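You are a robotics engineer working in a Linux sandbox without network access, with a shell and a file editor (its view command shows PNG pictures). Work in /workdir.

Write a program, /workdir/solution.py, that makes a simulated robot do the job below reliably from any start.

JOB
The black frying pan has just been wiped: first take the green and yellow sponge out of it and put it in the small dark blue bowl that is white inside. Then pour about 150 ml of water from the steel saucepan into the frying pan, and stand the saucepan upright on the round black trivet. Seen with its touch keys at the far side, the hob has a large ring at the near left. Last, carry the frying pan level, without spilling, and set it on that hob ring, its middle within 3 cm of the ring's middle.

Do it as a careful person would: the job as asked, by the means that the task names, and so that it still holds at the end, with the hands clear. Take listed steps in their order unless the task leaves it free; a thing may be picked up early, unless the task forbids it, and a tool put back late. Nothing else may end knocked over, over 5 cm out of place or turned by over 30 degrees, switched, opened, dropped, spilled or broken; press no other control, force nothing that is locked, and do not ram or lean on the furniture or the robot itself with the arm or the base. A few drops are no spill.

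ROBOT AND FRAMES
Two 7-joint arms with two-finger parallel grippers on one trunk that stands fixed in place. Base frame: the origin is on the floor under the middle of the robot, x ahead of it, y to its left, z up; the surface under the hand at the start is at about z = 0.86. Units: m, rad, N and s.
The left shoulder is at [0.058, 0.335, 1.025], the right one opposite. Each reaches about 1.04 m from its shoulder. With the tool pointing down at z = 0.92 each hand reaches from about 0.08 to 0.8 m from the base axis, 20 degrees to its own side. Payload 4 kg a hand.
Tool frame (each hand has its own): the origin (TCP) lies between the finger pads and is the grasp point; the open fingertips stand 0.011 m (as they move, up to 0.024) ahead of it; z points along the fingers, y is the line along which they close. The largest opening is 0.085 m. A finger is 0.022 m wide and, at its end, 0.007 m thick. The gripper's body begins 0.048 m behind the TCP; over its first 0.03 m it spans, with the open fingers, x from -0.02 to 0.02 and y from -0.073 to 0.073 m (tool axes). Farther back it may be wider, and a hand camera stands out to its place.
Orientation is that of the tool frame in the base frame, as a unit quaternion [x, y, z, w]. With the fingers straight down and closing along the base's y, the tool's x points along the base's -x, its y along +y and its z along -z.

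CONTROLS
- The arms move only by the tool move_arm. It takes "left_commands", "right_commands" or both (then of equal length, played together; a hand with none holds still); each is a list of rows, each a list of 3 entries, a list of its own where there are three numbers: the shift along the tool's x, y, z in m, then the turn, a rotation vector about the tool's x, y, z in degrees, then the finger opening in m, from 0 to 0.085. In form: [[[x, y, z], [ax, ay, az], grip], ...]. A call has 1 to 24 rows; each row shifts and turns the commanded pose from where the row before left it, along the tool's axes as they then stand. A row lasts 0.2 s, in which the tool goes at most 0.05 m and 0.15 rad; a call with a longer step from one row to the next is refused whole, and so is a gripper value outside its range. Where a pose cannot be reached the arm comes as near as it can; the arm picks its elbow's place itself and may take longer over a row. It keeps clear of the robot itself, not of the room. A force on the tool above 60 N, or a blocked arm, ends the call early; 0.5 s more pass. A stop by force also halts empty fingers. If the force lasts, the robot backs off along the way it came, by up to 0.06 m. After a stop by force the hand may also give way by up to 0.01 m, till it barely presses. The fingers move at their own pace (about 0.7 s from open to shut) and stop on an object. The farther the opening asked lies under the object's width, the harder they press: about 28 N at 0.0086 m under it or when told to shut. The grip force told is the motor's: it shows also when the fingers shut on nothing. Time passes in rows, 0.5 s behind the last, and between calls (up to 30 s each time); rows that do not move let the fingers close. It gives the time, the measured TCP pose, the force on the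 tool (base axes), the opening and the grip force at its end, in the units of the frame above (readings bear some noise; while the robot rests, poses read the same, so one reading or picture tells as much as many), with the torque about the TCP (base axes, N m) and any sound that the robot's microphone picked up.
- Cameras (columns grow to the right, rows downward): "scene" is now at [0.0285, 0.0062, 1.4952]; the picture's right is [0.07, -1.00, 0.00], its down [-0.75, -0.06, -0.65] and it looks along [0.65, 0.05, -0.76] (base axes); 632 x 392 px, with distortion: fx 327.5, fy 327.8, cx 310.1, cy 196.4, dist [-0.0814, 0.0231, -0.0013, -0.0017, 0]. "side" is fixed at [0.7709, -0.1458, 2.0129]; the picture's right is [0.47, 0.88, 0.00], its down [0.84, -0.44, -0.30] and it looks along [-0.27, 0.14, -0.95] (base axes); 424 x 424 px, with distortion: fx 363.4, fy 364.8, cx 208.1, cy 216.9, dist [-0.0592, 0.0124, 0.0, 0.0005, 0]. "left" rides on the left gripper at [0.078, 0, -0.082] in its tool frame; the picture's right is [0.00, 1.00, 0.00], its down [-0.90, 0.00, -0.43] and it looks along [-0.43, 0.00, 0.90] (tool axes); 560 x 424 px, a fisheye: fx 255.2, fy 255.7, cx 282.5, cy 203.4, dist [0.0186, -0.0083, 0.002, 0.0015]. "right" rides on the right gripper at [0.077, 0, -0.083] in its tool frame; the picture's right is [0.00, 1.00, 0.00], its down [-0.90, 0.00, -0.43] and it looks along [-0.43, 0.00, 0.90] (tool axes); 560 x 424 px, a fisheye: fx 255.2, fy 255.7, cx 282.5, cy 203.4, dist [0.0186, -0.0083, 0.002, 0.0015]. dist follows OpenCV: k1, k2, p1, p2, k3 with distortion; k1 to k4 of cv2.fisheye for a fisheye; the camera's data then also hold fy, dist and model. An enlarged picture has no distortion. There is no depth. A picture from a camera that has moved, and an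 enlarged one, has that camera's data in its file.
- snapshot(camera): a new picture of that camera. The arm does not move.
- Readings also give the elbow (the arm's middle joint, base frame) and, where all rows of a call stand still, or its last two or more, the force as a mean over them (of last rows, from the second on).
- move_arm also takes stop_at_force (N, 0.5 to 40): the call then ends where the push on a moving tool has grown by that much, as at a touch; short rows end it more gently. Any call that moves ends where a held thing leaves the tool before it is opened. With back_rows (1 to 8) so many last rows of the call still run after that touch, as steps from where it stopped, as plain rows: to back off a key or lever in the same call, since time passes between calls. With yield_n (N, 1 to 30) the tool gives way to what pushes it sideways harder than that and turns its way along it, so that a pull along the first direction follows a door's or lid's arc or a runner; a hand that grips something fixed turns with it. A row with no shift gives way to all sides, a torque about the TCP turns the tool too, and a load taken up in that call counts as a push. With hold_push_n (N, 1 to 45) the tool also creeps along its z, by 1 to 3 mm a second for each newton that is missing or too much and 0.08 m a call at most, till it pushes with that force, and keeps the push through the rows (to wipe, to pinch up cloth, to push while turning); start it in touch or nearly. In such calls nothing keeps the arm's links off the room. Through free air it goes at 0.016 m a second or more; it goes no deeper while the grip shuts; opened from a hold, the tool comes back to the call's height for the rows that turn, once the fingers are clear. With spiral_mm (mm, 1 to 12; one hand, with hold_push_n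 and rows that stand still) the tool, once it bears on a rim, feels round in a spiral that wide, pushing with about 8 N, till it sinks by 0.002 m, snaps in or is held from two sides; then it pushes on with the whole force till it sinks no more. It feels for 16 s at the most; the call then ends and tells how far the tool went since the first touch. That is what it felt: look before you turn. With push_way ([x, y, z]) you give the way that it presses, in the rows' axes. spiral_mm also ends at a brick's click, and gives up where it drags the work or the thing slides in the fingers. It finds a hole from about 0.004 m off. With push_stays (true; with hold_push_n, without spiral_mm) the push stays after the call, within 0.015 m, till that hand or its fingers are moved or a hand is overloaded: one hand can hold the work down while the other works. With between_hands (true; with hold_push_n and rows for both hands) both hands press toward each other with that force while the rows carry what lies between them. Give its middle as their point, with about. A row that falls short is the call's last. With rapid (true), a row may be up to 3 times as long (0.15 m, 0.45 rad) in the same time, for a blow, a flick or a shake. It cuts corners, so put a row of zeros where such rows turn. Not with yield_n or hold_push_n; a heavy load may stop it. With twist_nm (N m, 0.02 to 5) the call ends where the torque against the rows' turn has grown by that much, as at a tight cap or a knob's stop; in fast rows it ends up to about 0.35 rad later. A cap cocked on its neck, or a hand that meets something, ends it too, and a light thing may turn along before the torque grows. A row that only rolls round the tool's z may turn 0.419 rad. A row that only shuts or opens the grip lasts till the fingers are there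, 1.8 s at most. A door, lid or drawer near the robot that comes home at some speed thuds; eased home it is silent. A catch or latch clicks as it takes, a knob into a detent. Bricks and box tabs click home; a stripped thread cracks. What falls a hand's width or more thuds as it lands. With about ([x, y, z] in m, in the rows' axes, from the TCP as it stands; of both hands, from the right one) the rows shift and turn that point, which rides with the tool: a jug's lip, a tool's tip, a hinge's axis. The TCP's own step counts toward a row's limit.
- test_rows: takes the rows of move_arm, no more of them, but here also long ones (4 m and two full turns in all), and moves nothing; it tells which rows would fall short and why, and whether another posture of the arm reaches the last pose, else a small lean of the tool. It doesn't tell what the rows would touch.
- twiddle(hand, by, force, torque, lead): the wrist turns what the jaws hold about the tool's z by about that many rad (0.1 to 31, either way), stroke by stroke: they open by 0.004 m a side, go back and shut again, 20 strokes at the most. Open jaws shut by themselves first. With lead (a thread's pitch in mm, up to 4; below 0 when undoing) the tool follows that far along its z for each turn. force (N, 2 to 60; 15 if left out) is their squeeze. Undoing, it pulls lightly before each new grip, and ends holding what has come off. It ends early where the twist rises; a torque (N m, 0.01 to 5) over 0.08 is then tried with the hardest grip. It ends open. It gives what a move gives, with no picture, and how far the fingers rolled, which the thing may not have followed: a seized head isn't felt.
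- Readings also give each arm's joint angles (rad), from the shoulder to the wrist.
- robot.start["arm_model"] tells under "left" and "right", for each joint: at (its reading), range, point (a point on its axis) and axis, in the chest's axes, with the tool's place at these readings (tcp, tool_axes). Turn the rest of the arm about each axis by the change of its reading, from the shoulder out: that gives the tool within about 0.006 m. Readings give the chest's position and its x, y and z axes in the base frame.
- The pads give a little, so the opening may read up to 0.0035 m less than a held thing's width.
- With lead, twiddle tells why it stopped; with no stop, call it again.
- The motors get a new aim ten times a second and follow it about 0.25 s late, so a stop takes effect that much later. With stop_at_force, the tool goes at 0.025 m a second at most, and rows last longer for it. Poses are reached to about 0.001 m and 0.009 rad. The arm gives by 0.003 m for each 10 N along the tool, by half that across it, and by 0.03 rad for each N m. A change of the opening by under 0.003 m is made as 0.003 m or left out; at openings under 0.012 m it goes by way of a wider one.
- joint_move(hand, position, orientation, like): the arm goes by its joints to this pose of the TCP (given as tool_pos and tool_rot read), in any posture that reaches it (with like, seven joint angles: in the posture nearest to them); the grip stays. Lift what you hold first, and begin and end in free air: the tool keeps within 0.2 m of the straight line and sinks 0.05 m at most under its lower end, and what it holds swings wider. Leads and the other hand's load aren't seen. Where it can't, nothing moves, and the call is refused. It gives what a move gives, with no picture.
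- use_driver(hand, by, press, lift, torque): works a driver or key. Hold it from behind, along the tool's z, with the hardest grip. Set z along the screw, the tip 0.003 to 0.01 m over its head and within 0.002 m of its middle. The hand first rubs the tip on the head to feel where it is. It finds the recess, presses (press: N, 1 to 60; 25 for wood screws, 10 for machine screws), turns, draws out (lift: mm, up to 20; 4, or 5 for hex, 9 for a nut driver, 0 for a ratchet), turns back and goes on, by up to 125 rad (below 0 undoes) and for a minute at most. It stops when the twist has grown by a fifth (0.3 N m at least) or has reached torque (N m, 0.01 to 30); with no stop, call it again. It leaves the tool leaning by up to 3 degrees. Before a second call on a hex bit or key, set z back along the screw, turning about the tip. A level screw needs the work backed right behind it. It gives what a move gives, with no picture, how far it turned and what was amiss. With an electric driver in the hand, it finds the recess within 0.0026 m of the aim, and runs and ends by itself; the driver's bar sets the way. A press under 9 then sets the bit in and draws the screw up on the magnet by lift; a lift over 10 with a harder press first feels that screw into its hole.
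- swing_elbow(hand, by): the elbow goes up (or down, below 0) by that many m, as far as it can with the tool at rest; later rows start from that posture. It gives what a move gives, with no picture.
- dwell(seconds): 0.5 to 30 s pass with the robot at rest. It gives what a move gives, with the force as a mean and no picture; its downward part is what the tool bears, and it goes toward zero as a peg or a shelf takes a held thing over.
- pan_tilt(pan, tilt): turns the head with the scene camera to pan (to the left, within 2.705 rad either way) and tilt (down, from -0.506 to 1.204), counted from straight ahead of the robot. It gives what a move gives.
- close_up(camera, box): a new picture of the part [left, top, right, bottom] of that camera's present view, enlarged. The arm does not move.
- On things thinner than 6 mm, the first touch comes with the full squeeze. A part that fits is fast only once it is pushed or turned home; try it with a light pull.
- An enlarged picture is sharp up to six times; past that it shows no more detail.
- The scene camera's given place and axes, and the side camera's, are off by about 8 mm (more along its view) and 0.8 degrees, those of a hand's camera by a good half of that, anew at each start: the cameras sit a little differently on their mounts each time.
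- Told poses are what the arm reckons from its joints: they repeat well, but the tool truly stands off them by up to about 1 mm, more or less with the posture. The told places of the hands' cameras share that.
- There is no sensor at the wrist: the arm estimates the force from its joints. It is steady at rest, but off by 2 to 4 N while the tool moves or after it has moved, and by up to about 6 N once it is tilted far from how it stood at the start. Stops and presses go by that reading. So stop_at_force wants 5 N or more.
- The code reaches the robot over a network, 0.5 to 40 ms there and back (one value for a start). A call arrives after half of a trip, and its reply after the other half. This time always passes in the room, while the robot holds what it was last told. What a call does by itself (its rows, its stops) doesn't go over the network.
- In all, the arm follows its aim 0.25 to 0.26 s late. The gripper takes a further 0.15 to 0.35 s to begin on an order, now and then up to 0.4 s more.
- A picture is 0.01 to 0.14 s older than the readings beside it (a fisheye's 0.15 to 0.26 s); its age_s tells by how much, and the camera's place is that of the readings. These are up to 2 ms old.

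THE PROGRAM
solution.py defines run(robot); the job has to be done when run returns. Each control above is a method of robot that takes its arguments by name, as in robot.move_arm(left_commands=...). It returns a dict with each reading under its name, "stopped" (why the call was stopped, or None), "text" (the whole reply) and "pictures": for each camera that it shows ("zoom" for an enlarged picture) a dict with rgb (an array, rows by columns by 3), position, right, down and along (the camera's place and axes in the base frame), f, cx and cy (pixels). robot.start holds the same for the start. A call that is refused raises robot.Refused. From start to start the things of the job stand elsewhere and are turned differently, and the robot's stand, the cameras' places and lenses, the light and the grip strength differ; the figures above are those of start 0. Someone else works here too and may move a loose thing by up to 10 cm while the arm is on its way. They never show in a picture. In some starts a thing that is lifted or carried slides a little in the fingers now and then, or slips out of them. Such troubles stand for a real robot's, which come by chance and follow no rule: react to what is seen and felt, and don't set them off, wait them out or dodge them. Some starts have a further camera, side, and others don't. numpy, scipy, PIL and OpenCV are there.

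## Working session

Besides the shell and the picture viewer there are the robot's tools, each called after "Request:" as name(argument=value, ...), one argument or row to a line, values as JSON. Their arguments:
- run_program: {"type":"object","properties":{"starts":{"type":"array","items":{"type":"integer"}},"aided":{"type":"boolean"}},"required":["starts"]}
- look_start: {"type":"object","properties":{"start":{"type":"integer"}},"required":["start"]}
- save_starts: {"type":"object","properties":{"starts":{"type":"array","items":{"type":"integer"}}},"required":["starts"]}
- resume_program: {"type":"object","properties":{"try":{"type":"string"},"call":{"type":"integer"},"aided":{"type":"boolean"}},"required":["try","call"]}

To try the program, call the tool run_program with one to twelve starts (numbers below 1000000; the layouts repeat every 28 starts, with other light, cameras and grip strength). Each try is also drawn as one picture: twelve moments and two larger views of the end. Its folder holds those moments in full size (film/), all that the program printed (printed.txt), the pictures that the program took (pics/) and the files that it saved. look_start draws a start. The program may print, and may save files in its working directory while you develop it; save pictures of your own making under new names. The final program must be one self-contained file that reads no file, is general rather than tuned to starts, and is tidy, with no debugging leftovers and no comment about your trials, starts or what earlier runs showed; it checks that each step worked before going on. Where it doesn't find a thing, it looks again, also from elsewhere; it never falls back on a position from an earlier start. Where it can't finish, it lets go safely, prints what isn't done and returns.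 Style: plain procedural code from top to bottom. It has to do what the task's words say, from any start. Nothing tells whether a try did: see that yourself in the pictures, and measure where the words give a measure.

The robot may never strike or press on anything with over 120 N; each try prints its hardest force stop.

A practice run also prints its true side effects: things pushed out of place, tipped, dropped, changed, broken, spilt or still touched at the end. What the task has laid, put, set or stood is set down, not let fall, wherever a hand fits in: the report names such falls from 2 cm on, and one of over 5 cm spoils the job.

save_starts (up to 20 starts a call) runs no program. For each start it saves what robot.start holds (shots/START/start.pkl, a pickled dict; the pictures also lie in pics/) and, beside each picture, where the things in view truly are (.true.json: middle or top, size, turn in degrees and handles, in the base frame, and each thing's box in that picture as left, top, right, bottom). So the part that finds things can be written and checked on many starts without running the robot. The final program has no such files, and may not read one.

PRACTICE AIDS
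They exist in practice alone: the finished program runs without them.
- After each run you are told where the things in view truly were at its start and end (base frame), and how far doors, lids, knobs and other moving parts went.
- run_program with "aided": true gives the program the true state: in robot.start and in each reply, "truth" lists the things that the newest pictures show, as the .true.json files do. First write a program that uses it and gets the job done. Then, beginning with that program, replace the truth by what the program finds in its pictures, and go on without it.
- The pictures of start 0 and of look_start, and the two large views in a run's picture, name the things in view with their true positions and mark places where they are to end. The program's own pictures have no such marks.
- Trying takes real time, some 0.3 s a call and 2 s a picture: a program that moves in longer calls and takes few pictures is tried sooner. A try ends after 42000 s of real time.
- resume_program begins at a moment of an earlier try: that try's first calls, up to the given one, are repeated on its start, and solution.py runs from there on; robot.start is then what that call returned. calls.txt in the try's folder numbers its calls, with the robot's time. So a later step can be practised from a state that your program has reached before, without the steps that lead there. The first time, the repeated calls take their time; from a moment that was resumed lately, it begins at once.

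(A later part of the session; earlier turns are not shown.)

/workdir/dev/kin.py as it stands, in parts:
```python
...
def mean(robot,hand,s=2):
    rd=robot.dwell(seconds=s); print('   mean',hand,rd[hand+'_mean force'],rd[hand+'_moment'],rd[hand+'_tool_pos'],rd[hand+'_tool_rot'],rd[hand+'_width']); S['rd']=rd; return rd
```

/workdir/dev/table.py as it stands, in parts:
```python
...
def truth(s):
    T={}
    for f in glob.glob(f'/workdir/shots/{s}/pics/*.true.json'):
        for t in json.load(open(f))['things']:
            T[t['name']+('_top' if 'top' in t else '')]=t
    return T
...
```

```bash
cd /workdir; cat dev/e4.py dev/e8.py dev/survey.py dev/table.py dev/geo.py dev/mont.py
```

```text
UP=np.array([0,0,1.])
def U(a): return Rz(a)@[1.,0,0]
def glide(robot,hand,f,grip,n,**kw):
    """f(s)->(p,R), eased"""
    p0,R0=S[hand]; rows=[]
    for i in range(1,n+1):
        s=i/n; s=s*s*(3-2*s); p,R=f(s)
        rows.append([(R0.T@(p-p0)).tolist(),Rot.from_matrix(R0.T@R).as_rotvec(degrees=True).tolist(),grip]); p0,R0=p,R
    S[hand]=(p0,R0)
    S['rd']=rd=robot.move_arm(**{hand+'_commands':rows},**kw)
    p1,R1=pose(rd,hand)
    if kw.get('quiet') is None: print(hand,rd['time_s'],rd['stopped'],p1,'err',np.round(p1-p0,4),np.round(np.degrees(Rot.from_matrix(R1@R0.T).as_rotvec()),2),rd[hand+'_wrist_force'],rd[hand+'_width'],rd[hand+'_joint angles'])
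    return rd
def line(robot,hand,p,R,grip,n,**kw):
    p0,R0=S[hand]; rv=Rot.from_matrix(R0.T@R).as_rotvec(); p=np.array(p,float)
    return glide(robot,hand,lambda s:(p0+s*(p-p0),R0@Rot.from_rotvec(s*rv).as_matrix()),grip,n,**kw)
def jm(robot,hand,p,R):
    rd=jmove(robot,hand,p,R); S[hand]=pose(rd,hand)
def look(robot,name,P,hand=None,half=60):
    rd=robot.snapshot(camera='scene'); st(rd,name)
    zoom(robot,'scene',rd['pictures']['scene'],P,half)
    if hand: robot.snapshot(camera=hand)
def run(robot):
    S['rd']=robot.start
    for h in('left','right'): S[h]=pose(robot.start,h)
    fp=np.array([0.596,0.075,0]); bowl=np.array([0.939,0.106,0])
    line(robot,'right',[0.4,-0.35,1.15],DOWN,0.085,12)
    R=Rz(180+90)@DOWN  # camera at +y
    g=fp+[0,0.015,0.893]
    jm(robot,'left',g+[0,0,0.13],R)
    robot.snapshot(camera='left')
    line(robot,'left',g,R,0.085,12)
    line(robot,'left',g,R,0.048,4); print(S['rd']['left_grasp_force'])
    line(robot,'left',g+[0,0,0.13],R,0.048,12)
    look(robot,'sponge',g+[0,0,0.13],'left')
    az=np.degrees(np.arctan2(bowl[1]-0.335,bowl[0]-0.058)); b=55
    R=Rz(az+180)@Ry(b)@DOWN
    t=bowl+0.012*U(az)+[0,0,0.935]
    line(robot,'left',t+[0,0,0.1]-0.03*U(az),R,0.048,24)
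    robot.snapshot(camera='left')
    line(robot,'left',t+[0,0,0.03],R,0.048,10)
    look(robot,'sponge',t,'left',40)
    line(robot,'left',t,R,0.048,8)
    look(robot,'sponge',t,'left',40)
    line(robot,'left',t,R,0.075,4)
    line(robot,'left',t-0.08*R[:,2]+[0,0,0.03],R,0.075,10)
    look(robot,'sponge',t,'left',40)
    # frying pan
    u=U(105); z=-np.cos(np.radians(32))*UP-np.sin(np.radians(32))*u
    Rf=frame(z,u); gf=fp+0.113*u+[0,0,0.899]
    jm(robot,'left',gf-0.12*z,Rf)
    line(robot,'left',gf,Rf,0.035,12)
    line(robot,'left',gf,Rf,0.0,5)
    line(robot,'left',gf+[0,0,0.015],Rf,0.0,8)
    look(robot,'frying pan',gf)
    # saucepan
    c=np.array([0.59,-0.22,0.86]); phi=-55
    G=(np.array([0.082,0,0.068]),frame([0,0,-1],[1,0,0]))
    def tool(c,Ro): return c+Ro@G[0],Ro@G[1]
    g,R=tool(c,Rz(phi))
    jm(robot,'right',g+[0,0,0.13],R)
    robot.snapshot(camera='right')
    line(robot,'right',g,R,0.04,12)
    line(robot,'right',g,R,0.0,5)
    line(robot,'right',g+[0,0,0.1],R,0.0,20)
    look(robot,'saucepan',g+[0,0,0.1])
    mean(robot,'right')
    for i in range(3): line(robot,'right',*S['right'],0.0,2)
    LIP=np.array([-0.089,0,0.09]); phi=20
    def pour(th):
        Ro=Rz(phi)@Ry(-th); lip=fp+[0,-0.015,0.94+0.09*np.cos(np.radians(th))]
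        return tool(lip-Ro@LIP,Ro)
    line(robot,'right',*pour(0),0.0,24)
    mean(robot,'right'); mean(robot,'left')
    glide(robot,'right',lambda s:pour(25*s),0.0,20)
    f0=mean(robot,'left')['left_mean force'][2]
    look(robot,'saucepan',fp+[0,0,1.0],'right',90)
    th=25; n=0
    while th<80:
        glide(robot,'right',lambda s:pour(th+2*s),0.0,3); th+=2
        out=[]
        for i in range(3):
            rd=robot.dwell(seconds=1); out.append((f0-rd['left_mean force'][2])*102)
        print('th',th,np.round(out),rd['left_mean force'],rd['left_moment'],rd['right_mean force'],rd.get('sound'))
        if out[-1]>20: look(robot,'saucepan',fp+[0,0,1.0],None,90)
        if out[-1]>135: break
    glide(robot,'right',lambda s:pour(th*(1-s)),0.0,24)
    mean(robot,'right'); print((f0-mean(robot,'left')['left_mean force'][2])*102)
    look(robot,'frying pan',fp+[0,0,0.9],'left')
    t=np.array([0.331,-0.236,0.878]); g,R=tool(t,Rz(-20))
    line(robot,'right',g+[0,0,0.06],R,0.0,24)
    line(robot,'right',g-[0,0,0.003],R,0.0,12,stop_at_force=14)
    line(robot,'right',*S['right'],0.04,5)
    line(robot,'right',g+[0,0,0.15],R,0.04,12)
    look(robot,'saucepan',t,'right')
    d=np.array([0.398,0.37,0])-fp
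    line(robot,'left',gf+d+[0,0,0.02],Rf,0.0,24)
    look(robot,'frying pan',gf+d)
    line(robot,'left',gf+d-[0,0,0.002],Rf,0.0,8,stop_at_force=12)
    line(robot,'left',*S['left'],0.035,5)
    line(robot,'left',gf+d-0.12*z,Rf,0.035,12)
    look(robot,'frying pan',gf+d)
RATE=0.2; Z=0.885; OFF=0.04
def lin(robot,hand,f,grip,n):
    p0,R0=S[hand]; rows=[]
    for i in range(1,n+1):
        p,R=f(i/n); rows.append([(R0.T@(p-p0)).tolist(),Rot.from_matrix(R0.T@R).as_rotvec(degrees=True).tolist(),grip]); p0,R0=p,R
    S[hand]=(p0,R0); rd=robot.move_arm(**{hand+'_commands':rows}); return rd
def run(robot):
    S['rd']=robot.start
    for h in('left','right'): S[h]=pose(robot.start,h)
    spot=np.array([0.46,0.06,0])
    G=(np.array([0.082,0,0.068]),frame([0,0,-1],[1,0,0]))
    def tool(c,Ro): return c+Ro@G[0],Ro@G[1]
    HEEL=np.array([-0.082,0,0]); phi=-15
    def pour(th,z=Z):
        Ro=Rz(phi)@Ry(-th); heel=spot+OFF*U(phi)+[0,0,z]
        return tool(heel-Ro@HEEL,Ro)
    cam=robot.snapshot(camera='scene')['pictures']['scene']
    line(robot,'right',*pour(41),0.0,16)
    th=41
    while th<49:
        rd=lin(robot,'right',lambda s:pour(th+s),0.0,int(5/RATE)-2); th+=1
        print(th,rd['time_s'],rd['right_wrist_force'])
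        zoom(robot,'scene',cam,spot+[0,0,0.92],85)
    robot.dwell(seconds=6)
    zoom(robot,'scene',cam,spot+[0,0,0.92],85)
def run(robot):
    S['rd']=robot.start
    for hand,s in (('left',-1),('right',1)):
        m=arm_model(robot.start,hand)
        q=np.array([0.95*s,0.25,0,1.2,0,1.45,0]); p,R,_,_=fk(m,q)
        rd=robot.joint_move(hand=hand,position=p.tolist(),orientation=Rot.from_matrix(R).as_quat().tolist(),like=q.tolist())
        print(p,rd['time_s'],rd[hand+'_joint angles'])
    robot.pan_tilt(pan=-0.05,tilt=0.87)
    rd=robot.snapshot(camera='scene'); cam=rd['pictures']['scene']
    t=thing(rd,'saucepan'); a=np.radians(t['yaw']); c=np.array(t['centre'])-0.083*np.array([np.cos(a),np.sin(a),0])
    out=dict(scene=cam,truth=rd['truth'])
    out['pot']=zoom(robot,'scene',cam,c+[0,0,0.02],int(cam['f']*0.135))['pictures']['zoom']
    out['bowl']=zoom(robot,'scene',cam,thing(rd,'navy flowered bowl')['centre'],60)['pictures']['zoom']
    pickle.dump(out,open('survey.pkl','wb'))
import pickle, json, glob, numpy as np, os
def truth(s):
    T={}
    for f in glob.glob(f'/workdir/shots/{s}/pics/*.true.json'):
        for t in json.load(open(f))['things']:
            T[t['name']+('_top' if 'top' in t else '')]=t
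    return T
if __name__=='__main__':
  names=set()
  for s in range(40):
    T=truth(s); names|=set(T)
    st=pickle.load(open(f'shots/{s}/start.pkl','rb'))
    def body(t,off):
        a=np.radians(t['yaw']); return np.round(np.array(t['centre'][:2])-off*np.array([np.cos(a),np.sin(a)]),3)
    g=lambda n:T.get(n)
    fp,sp=g('frying pan'),g('saucepan')
    print(s,'side' in st['pictures'],'fp',body(fp,.0745),fp['yaw'],'sp',body(sp,.083),sp['yaw'],'bowl',g('navy flowered bowl')['centre'][:2],'triv',g('trivet')['centre'][:2],'ring',[ (k,t['top']) for k,t in T.items() if 'ring' in k][0][1], 'spg',g('sponge')['centre'], sp['size'],sp['foot_top_z'])
  print(names)
import sys; sys.path.insert(0,'/workdir/dev')
exec(open('/workdir/dev/lib0.py').read())
from table import truth
from PIL import Image
def centres(T):
    def body(t,off):
        a=np.radians(t['yaw']); return np.array(t['centre'][:2])-off*np.array([np.cos(a),np.sin(a)])
    return dict(fp=body(T['frying pan'],.0745),sp=body(T['saucepan'],.083),bowl=np.array(T['navy flowered bowl']['centre'][:2]),triv=np.array(T['trivet']['centre'][:2]),ring=np.array(T['hob back right ring_top']['top'][:2]))
if __name__=='__main__':
  rs=np.arange(0.02,0.135,0.001); zs=np.arange(0.86,0.97,0.002); al=np.linspace(0,2*np.pi,90,endpoint=False)
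  acc={k:np.zeros((len(zs),len(rs))) for k in('fp','sp','bowl','triv','ring')}
  for s in range(40):
    st=pickle.load(open(f'/workdir/shots/{s}/start.pkl','rb')); C=centres(truth(s))
    for cn in('left','right','scene','side'):
        cam=st['pictures'][cn]; g=cv2.GaussianBlur(np.log(cam['rgb'].astype(np.float32).mean(2)+15),(0,0),0.7)
        for k,c in C.items():
            Z,R_,A=np.meshgrid(zs,rs,al,indexing='ij')
            P=np.stack([c[0]+R_*np.cos(A),c[1]+R_*np.sin(A),Z],-1)
            uv=project(cam,P).astype(np.float32).reshape(-1,len(al),2)
            I=cv2.remap(g,uv[...,0],uv[...,1],cv2.INTER_LINEAR,borderMode=cv2.BORDER_REPLICATE).reshape(Z.shape)
            gr=np.gradient(I,axis=1)/0.001; gt=(np.roll(I,1,2)-np.roll(I,-1,2))/(2*R_*(al[1]))
            acc[k]+=((gr**2-gt**2)/(gr**2+gt**2+15**2)).mean(2)
  ims=[]
  for k,a in acc.items():
    a=a/160
    pk=(a==cv2.dilate(a,np.ones((7,7))))
    print(k,[(round(rs[j],3),round(zs[i],3),round(a[i,j],3)) for i,j in sorted(zip(*np.nonzero(pk)),key=lambda t:-a[t])[:5]])
    ims.append(cv2.resize(np.clip(a[::-1]/a.max(),0,1)*255,None,fx=4,fy=4).astype(np.uint8))
  Image.fromarray(np.vstack(ims)).save('/workdir/dev/m.png')
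import sys, numpy as np, cv2
from PIL import Image
out=sys.argv[1]; cols=int(sys.argv[2]); sc=float(sys.argv[3]); fs=sys.argv[4:]
ims=[np.array(Image.open(f).convert('RGB')) for f in fs]
ims=[cv2.resize(i,None,fx=sc,fy=sc,interpolation=cv2.INTER_AREA if sc<1 else cv2.INTER_CUBIC) for i in ims]
H=max(i.shape[0] for i in ims); W=max(i.shape[1] for i in ims)
rows=(len(ims)+cols-1)//cols
M=np.zeros((rows*H,cols*W,3),np.uint8)
for k,(i,f) in enumerate(zip(ims,fs)):
    i=i.copy(); cv2.putText(i,f.split('/')[-1][:-4],(3,14),0,0.45,(255,255,0),1)
    r,c=divmod(k,cols); M[r*H:r*H+i.shape[0],c*W:c*W+i.shape[1]]=i
Image.fromarray(M).save(out)
```

```bash
cd /workdir; ls runs/013_start1 runs/013_start1/pics; python3 dev/mont.py dev/m.png 2 1.3 runs/013_start{1,3,4,7,9,10}/pics/001_scene.png 2>&1 | tail -1; nproc; python3 -c "import cv2,scipy;print(cv2.__version__,scipy.__version__)"
```

```text
runs/013_start1:
calls.txt
film
film.png
pics
printed.txt
solution.py
survey.pkl

runs/013_start1/pics:
000_left.json
000_left.png
000_right.json
000_right.png
000_scene.json
000_scene.png
000_side.json
000_side.png
006_scene.json
006_scene.png
007_zoom.json
007_zoom.png
008_zoom.json
008_zoom.png
FileNotFoundError: [Errno 2] No such file or directory: 'runs/013_start1/pics/001_scene.png'
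2
4.12.0 1.16.1
```

View /workdir/start0/pics/000_scene.png

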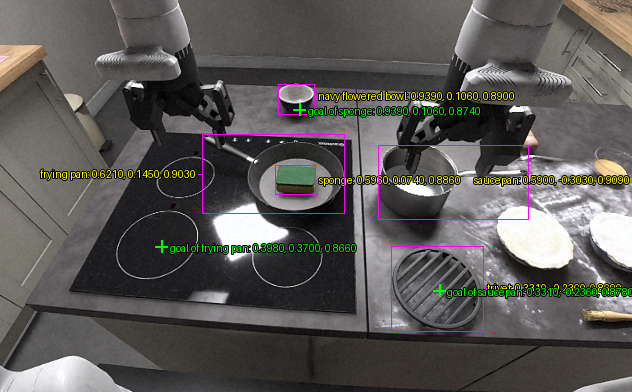

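```bash
cd /workdir; python3 dev/mont.py dev/m.png 2 1.2 runs/013_start{1,3,4,7,9,10}/pics/006_scene.png; python3 dev/mont.py dev/m2.png 3 0.9 runs/013_start{1,3,4,7,9,10}/pics/007_zoom.png
```

```text
(no output)
```

View /workdir/dev/m.png

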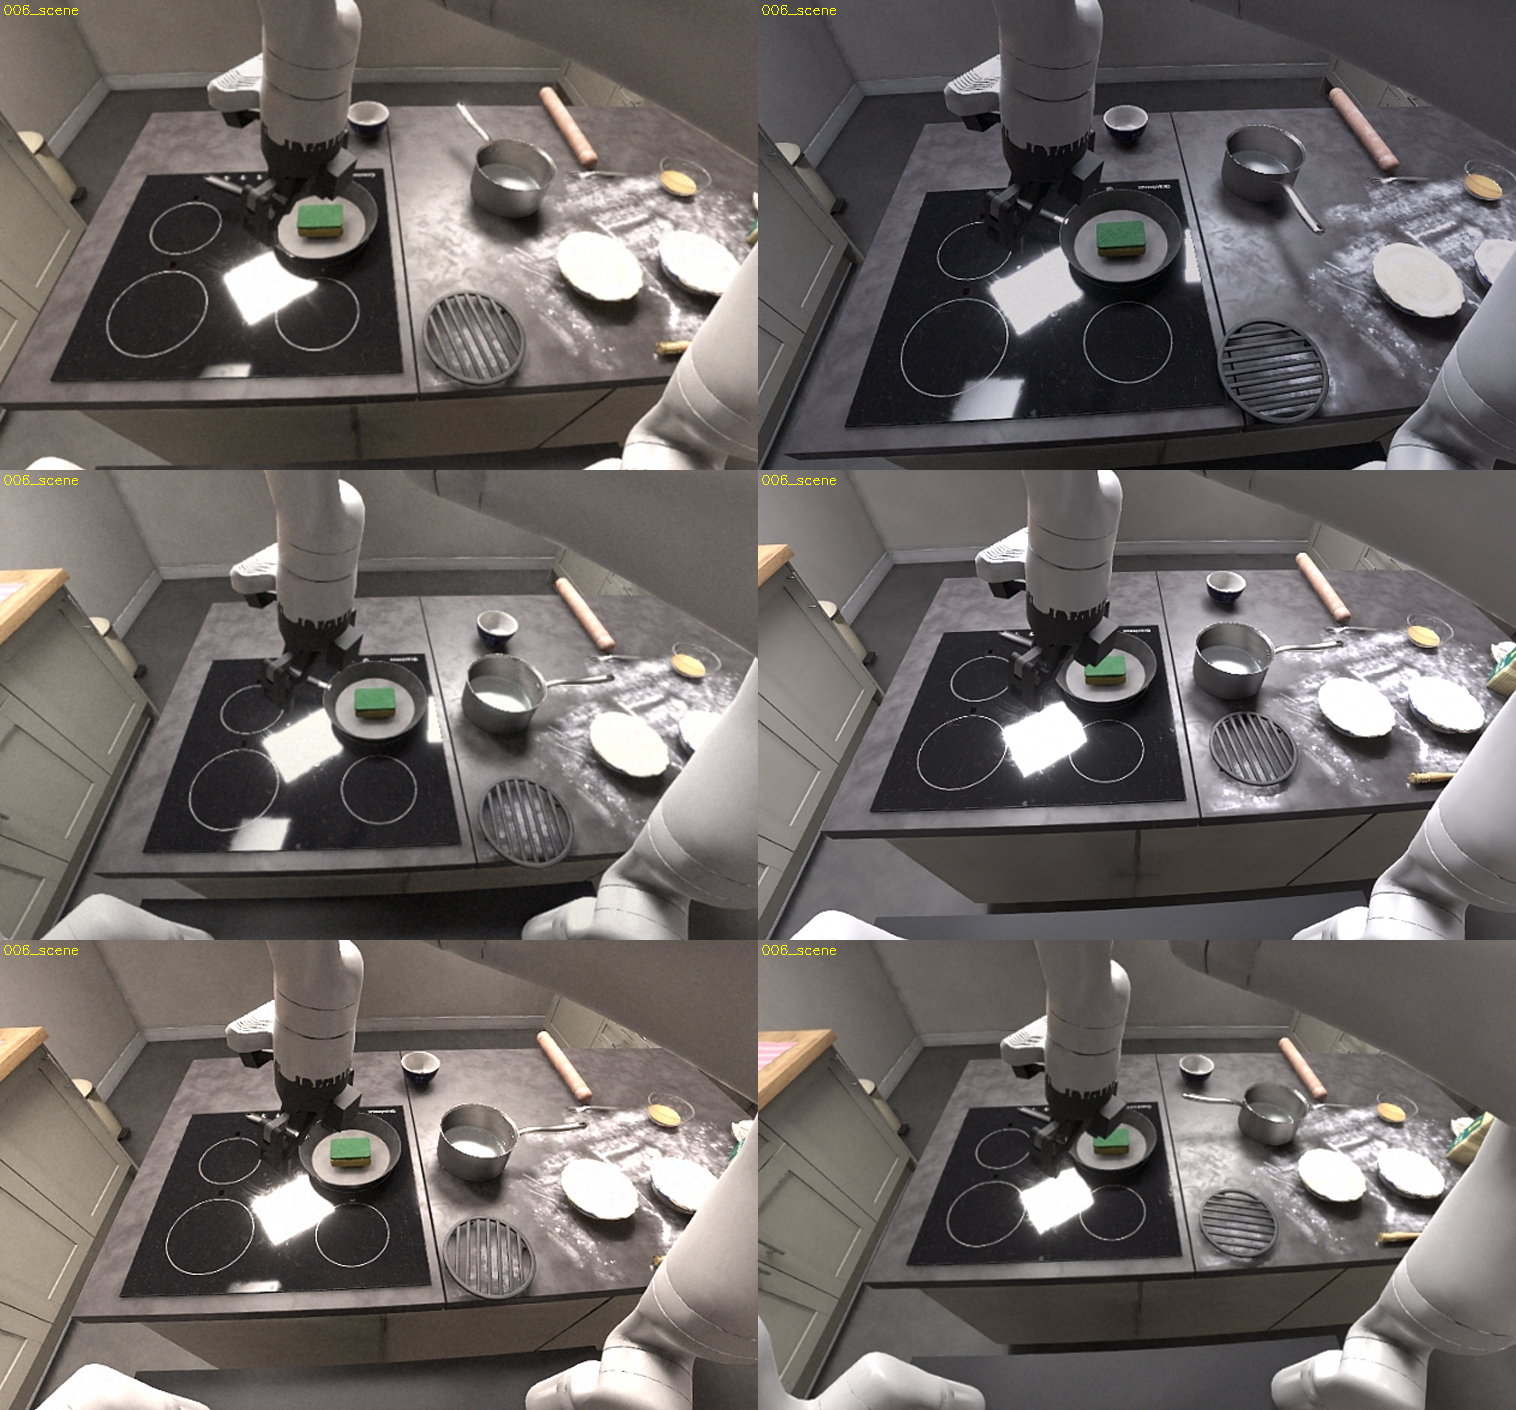

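View /workdir/dev/m2.png

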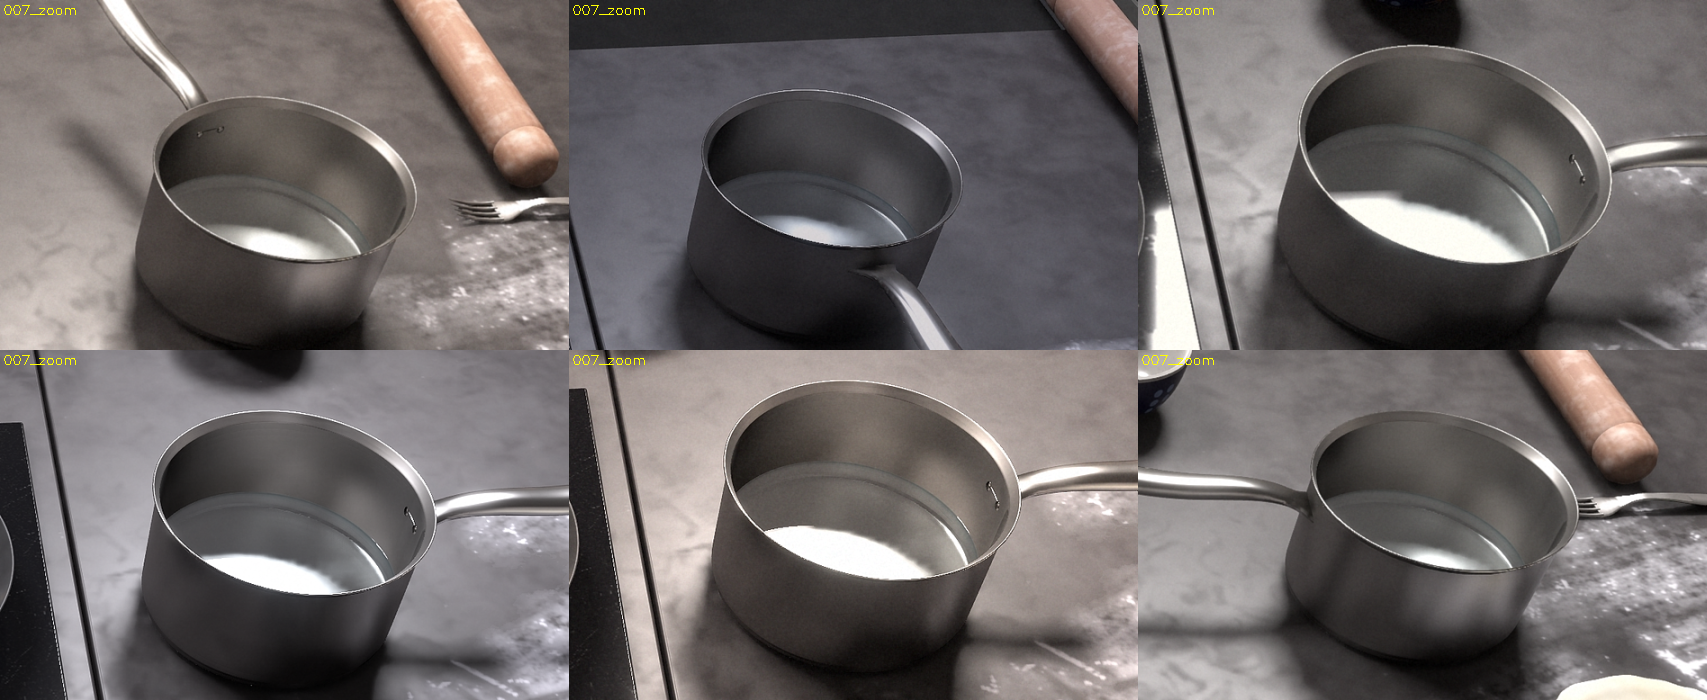

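```bash
cd /workdir; ls runs/010_start0/pics/*.png | xargs -n1 basename | tr '\n' ' '; echo; ls runs/011_start0/pics/*.png | xargs -n1 basename | tr '\n' ' '; python3 -c "
import pickle,numpy as np
st=pickle.load(open('shots/0/start.pkl','rb'))
print(st['arm_model']['right']['range']); print(st['arm_model']['left']['range']); print(st.keys())"; cat dev/e6.py | tail -40
```

```text
053_right.png 057_right.png 058_zoom.png 059_scene.png 060_zoom.png 066_right.png 067_zoom.png 068_scene.png 069_zoom.png 074_right.png 075_zoom.png 076_scene.png 077_zoom.png 081_right.png 082_zoom.png 083_scene.png 084_zoom.png 089_right.png 090_zoom.png 091_scene.png 092_zoom.png 097_right.png 098_zoom.png 099_scene.png 100_zoom.png 
079_left.png 084_zoom.png 087_zoom.png 089_zoom.png 091_zoom.png 093_zoom.png 095_zoom.png 097_zoom.png 099_zoom.png 102_zoom.png 104_zoom.png [[-3.05433, 3.05433], [-2.19911, 2.19911], [-3.05433, 3.05433], [0.03491, 2.53073], [-3.05433, 3.05433], [-2.04204, 2.04204], [-3.05433, 3.05433]]
[[-3.05433, 3.05433], [-2.19911, 2.19911], [-3.05433, 3.05433], [0.03491, 2.53073], [-3.05433, 3.05433], [-2.04204, 2.04204], [-3.05433, 3.05433]]
dict_keys(['stopped', 'text', 'time_s', 'left_tool_pos', 'left_tool_rot', 'left_wrist_force', 'left_moment', 'left_width', 'left_grasp_force', 'left_joint angles', 'left_elbow', 'right_tool_pos', 'right_tool_rot', 'right_wrist_force', 'right_moment', 'right_width', 'right_grasp_force', 'right_joint angles', 'right_elbow', 'chest position', 'chest axes', 'head pan, tilt', 'pictures', 'arm_model'])
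def run(robot):
    S['rd']=robot.start
    for h in('left','right'): S[h]=pose(robot.start,h)
    spot=np.array([0.46,0.06,0])
    p,Rf=S['left']
    line(robot,'left',p-[0,0,0.014],Rf,0.0,8)
    line(robot,'left',*S['left'],0.035,5)
    line(robot,'left',p-0.12*Rf[:,2],Rf,0.035,10)
    line(robot,'left',[0.4,0.4,1.12],Rf,0.085,10)
    c=np.array([0.59,-0.22,0.86]); phi=-55
    G=(np.array([0.082,0,0.068]),frame([0,0,-1],[1,0,0]))
    def tool(c,Ro): return c+Ro@G[0],Ro@G[1]
    g,R=tool(c,Rz(phi))
    jm(robot,'right',g+[0,0,0.13],R)
    robot.snapshot(camera='right')
    line(robot,'right',g,R,0.04,12)
    line(robot,'right',g,R,0.0,5)
    def pics(tag):
        print('PICS',tag)
        rd=robot.snapshot(camera='right')
        robot.close_up(camera='right',box=[270,40,560,260])
        rd=robot.snapshot(camera='scene'); st(rd,'saucepan')
        p,R=S['right']; zoom(robot,'scene',rd['pictures']['scene'],p-0.082*R[:,1],50)
    pics('standing')
    line(robot,'right',g+[0,0,0.08],R,0.0,20)
    HEEL=np.array([-0.082,0,0]); phi=-15
    def pour(th,z):
        Ro=Rz(phi)@Ry(-th); heel=spot+(0.04-0.11*max(0,1-th/30))*U(phi)+[0,0,z]
        return tool(heel-Ro@HEEL,Ro)
    line(robot,'right',*pour(0,0.94),0.0,24); robot.dwell(seconds=3); pics('up')
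    glide(robot,'right',lambda s:pour(30*s,0.94),0.0,20)
    glide(robot,'right',lambda s:pour(30+8*s,0.94-0.055*s),0.0,12); robot.dwell(seconds=2); pics('38')
    glide(robot,'right',lambda s:pour(38+12*s,0.885),0.0,24); robot.dwell(seconds=2); pics('50')
    robot.dwell(seconds=4)
    glide(robot,'right',lambda s:pour(50-12*s,0.885),0.0,10); robot.dwell(seconds=2); pics('38b')
    glide(robot,'right',lambda s:pour(38-8*s,0.885+0.055*s),0.0,12)
    glide(robot,'right',lambda s:pour(30-30*s,0.94),0.0,20); robot.dwell(seconds=3); pics('up b')
```

```bash
cd /workdir; P=runs/010_start0/pics; python3 dev/mont.py dev/m.png 3 1.0 $P/0{53,57,66,74,81,89}_right.png $P/0{60,77,84}_zoom.png
```

```text
(no output)
```

View /workdir/dev/m.png

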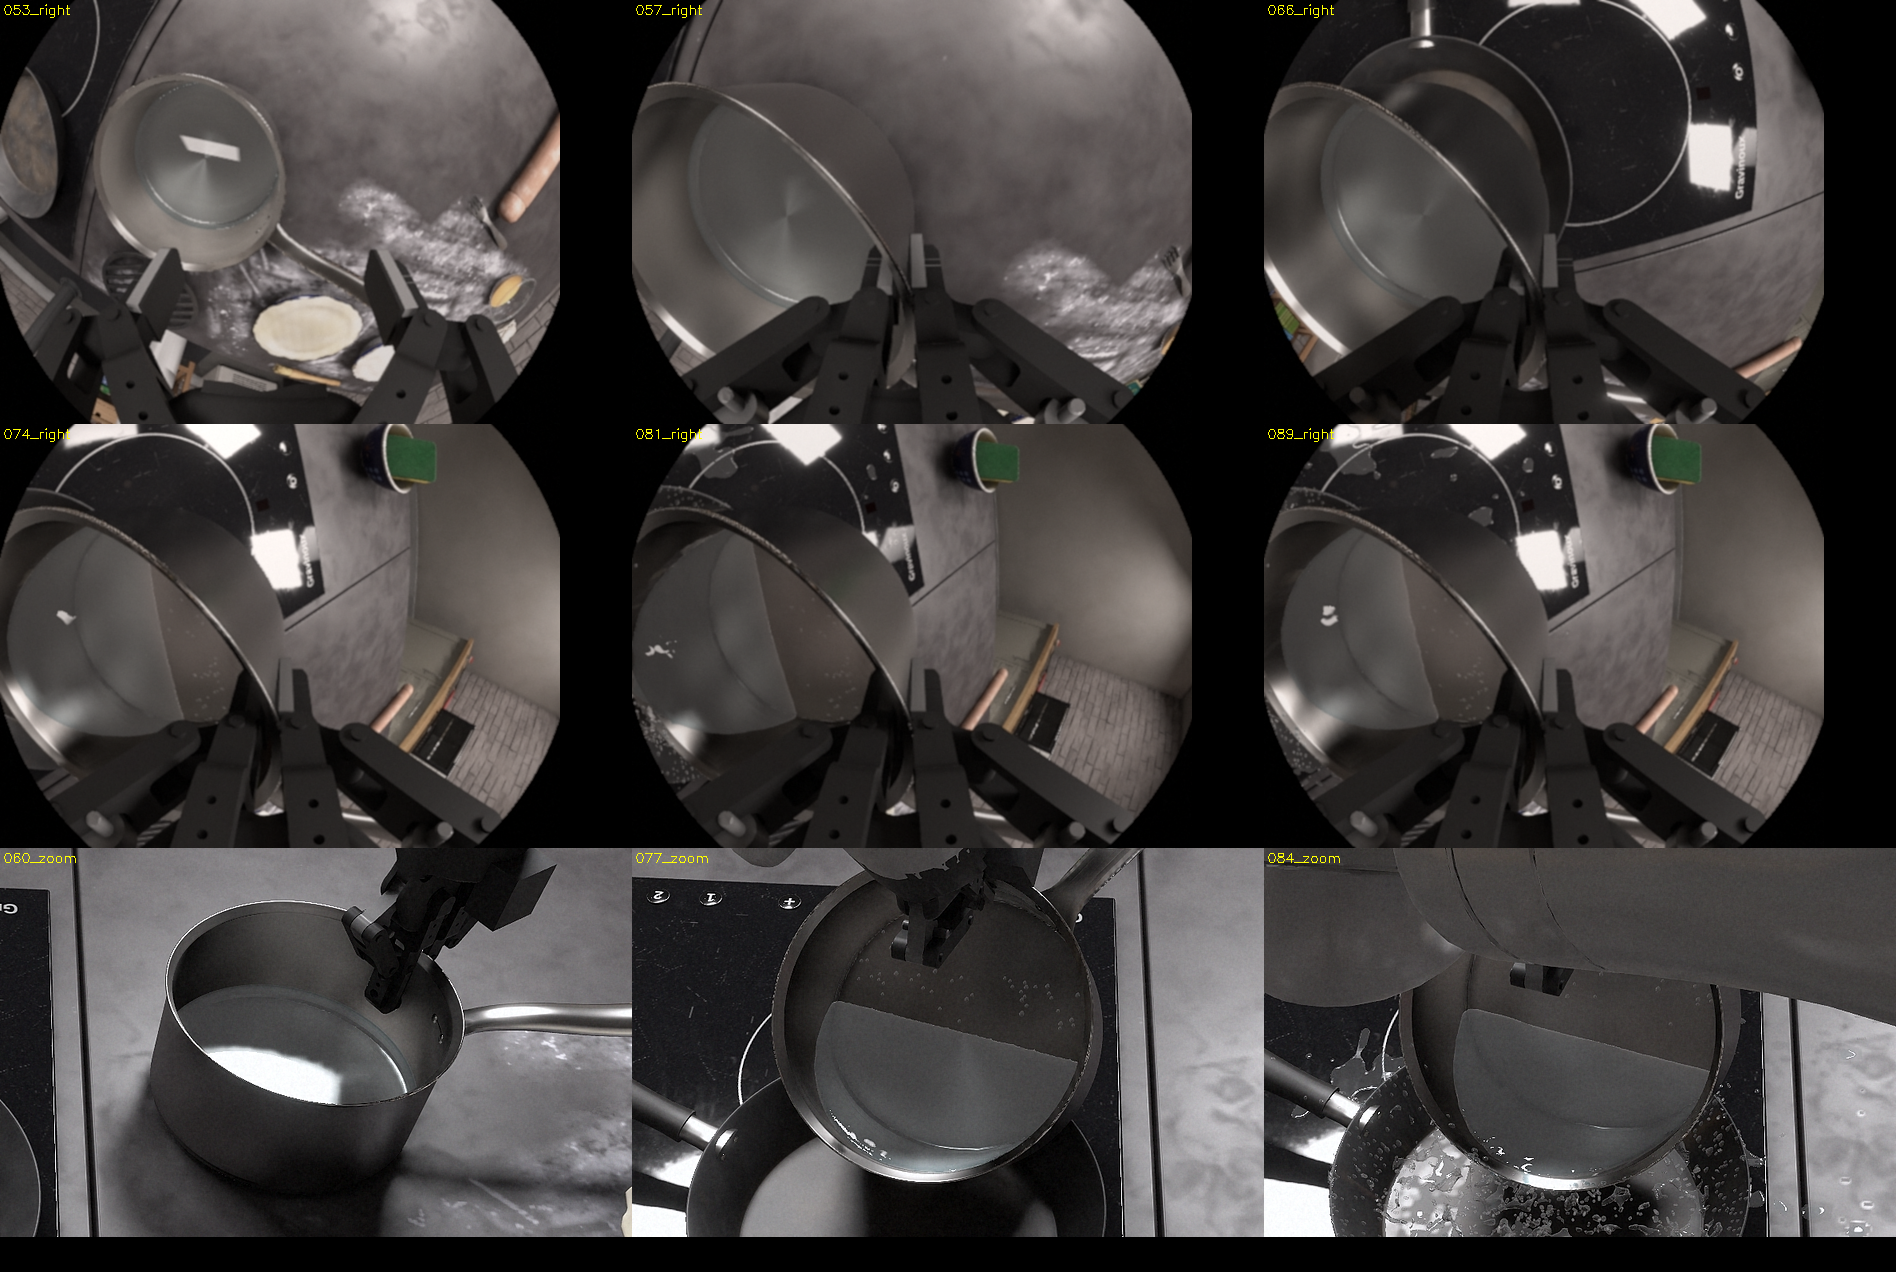

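```bash
cd /workdir; python3 -c "
import sys; sys.path.insert(0,'dev')
from table import truth
T=truth(0)
for k,t in T.items(): print({a:b for a,b in t.items() if a!='box'})
print({truth(s)['hob back right ring_top']['top'][2] for s in range(40)})
"; grep -n saucepan runs/010_start0/printed.txt; cat runs/010_start0/pics/074_right.json; cat runs/010_start0/pics/077_zoom.json
```

```text
{'name': 'sponge', 'centre': [0.596, 0.074, 0.886], 'corners': [[0.566, 0.119, 0.873], [0.566, 0.03, 0.873], [0.626, 0.03, 0.873], [0.626, 0.119, 0.899]], 'top_z': 0.902}
{'name': 'navy flowered bowl', 'centre': [0.939, 0.106, 0.89], 'size': [0.112, 0.109, 0.061], 'yaw': 13.0, 'tilt': 0, 'foot_top_z': [0.86, 0.921]}
{'name': 'saucepan', 'centre': [0.59, -0.303, 0.909], 'size': [0.344, 0.178, 0.097], 'yaw': -90.0, 'tilt': 0, 'foot_top_z': [0.86, 0.957], 'handles': [[0.59, -0.413, 0.945]]}
{'name': 'frying pan', 'centre': [0.621, 0.145, 0.903], 'size': [0.387, 0.238, 0.073], 'yaw': 70.0, 'tilt': 0, 'foot_top_z': [0.866, 0.939], 'handles': [[0.668, 0.272, 0.92]]}
{'name': 'trivet', 'top': [0.331, -0.236, 0.878], 'size': [0.122, 0.122], 'yaw': -46.0}
{'name': 'hob back right ring', 'top': [0.398, 0.37, 0.866], 'size': [0.144, 0.144], 'yaw': 90.0}
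{'name': 'trivet', 'centre': [0.331, -0.236, 0.869], 'size': [0.18, 0.18, 0.018], 'yaw': -46.0, 'tilt': 0, 'foot_top_z': [0.86, 0.878]}
{0.866}
9:    saucepan {'centre': [0.59, -0.303, 0.909], 'yaw': -90.0, 'tilt': 0, 'foot_top_z': [0.86, 0.958], 'handles': [[0.591, -0.413, 0.945]]}
13:    saucepan {'centre': [0.528, -0.007, 0.987], 'yaw': -49.0, 'tilt': 3, 'foot_top_z': [0.928, 1.046], 'handles': [[0.598, -0.089, 1.028]]}
17:    saucepan {'centre': [0.575, -0.02, 1.016], 'yaw': -57.0, 'tilt': 41, 'foot_top_z': [0.852, 1.18], 'handles': [[0.602, -0.09, 1.104]]}
20:    saucepan {'centre': [0.547, -0.012, 1.032], 'yaw': -63.0, 'tilt': 53, 'foot_top_z': [0.849, 1.215], 'handles': [[0.556, -0.078, 1.126]]}
23:    saucepan {'centre': [0.575, -0.02, 1.016], 'yaw': -57.0, 'tilt': 41, 'foot_top_z': [0.853, 1.179], 'handles': [[0.602, -0.09, 1.103]]}
27:    saucepan {'centre': [0.529, -0.007, 0.988], 'yaw': -49.0, 'tilt': 3, 'foot_top_z': [0.928, 1.047], 'handles': [[0.598, -0.089, 1.03]]}
{"position": [0.5567, 0.1158, 1.1036], "right": [0.7571, -0.2033, 0.6208], "down": [-0.4965, -0.7967, 0.3446], "along": [0.4245, -0.5691, -0.7042], "f": 255.2, "cx": 282.5, "cy": 203.4, "fy": 255.7, "dist": [0.0186, -0.0083, 0.002, 0.0015], "model": "fisheye", "age_s": 0.26}{"position": [0.0287, 0.0062, 1.4952], "right": [0.0735, -0.9973, 0.0], "down": [-0.7539, -0.0556, -0.6546], "along": [0.6528, 0.0481, -0.756], "f": 1270.3, "cx": 319.9, "cy": 270.3, "age_s": 0.019}
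```

```bash
cd /workdir; cat > dev/util.py <<'E'
import json, pickle, glob, sys, numpy as np, cv2
from PIL import Image
def load(f):
    c=json.load(open(f[:-4]+'.json'))
    for k in('position','right','down','along'): c[k]=np.array(c[k])
    c['rgb']=np.array(Image.open(f).convert('RGB')); return c
def save(im,f='/workdir/dev/m.png'): Image.fromarray(np.ascontiguousarray(im)).save(f)
def tile(ims,cols):
    H=max(i.shape[0] for i in ims); W=max(i.shape[1] for i in ims); rows=(len(ims)+cols-1)//cols
    M=np.zeros((rows*H,cols*W,3),np.uint8)
    for k,i in enumerate(ims):
        if i.ndim==2: i=np.dstack([i]*3)
        r,c=divmod(k,cols); M[r*H:r*H+i.shape[0],c*W:c*W+i.shape[1]]=i
    return M
def dots(im,uv,col,sc=1):
    for u,v in np.reshape(uv,(-1,2)):
        x,y=int(round((u+.5)*sc-.5)),int(round((v+.5)*sc-.5))
        if 0<=x<im.shape[1] and 0<=y<im.shape[0]: im[y:y+2 if sc>1 else y+1,x:x+2 if sc>1 else x+1]=col
def big(im,sc=2,gain=1.): return cv2.resize(np.clip(im*gain,0,255).astype(np.uint8),None,fx=sc,fy=sc,interpolation=cv2.INTER_CUBIC)
def text(im,s,y=14): cv2.putText(im,str(s),(3,y),0,0.5,(255,255,0),1); return im
E
cat > dev/t1.py <<'E'
import sys; sys.path.insert(0,'/workdir/dev')
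from util import *
ims=[]
for n in (57,66,74,81):
    c=load(f'runs/010_start0/pics/0{n}_right.png'); a=c['rgb'][50:400,:320].astype(np.float32)
    L=np.log(a+8); g=cv2.GaussianBlur(L.mean(2),(0,0),0.9)
    m=np.hypot(cv2.Sobel(g,-1,1,0),cv2.Sobel(g,-1,0,1))/8
    ch=cv2.GaussianBlur(L[...,1]/2+L[...,2]/2-L[...,0],(0,0),1.2)
    ims+= [big(a,1.5,2),big(np.clip(m*8000,0,255),1.5),big(np.clip((ch+0.05)*1200+128,0,255),1.5)]
save(tile(ims[3:],3))
E
python3 dev/t1.py
```

```text
(no output)
```

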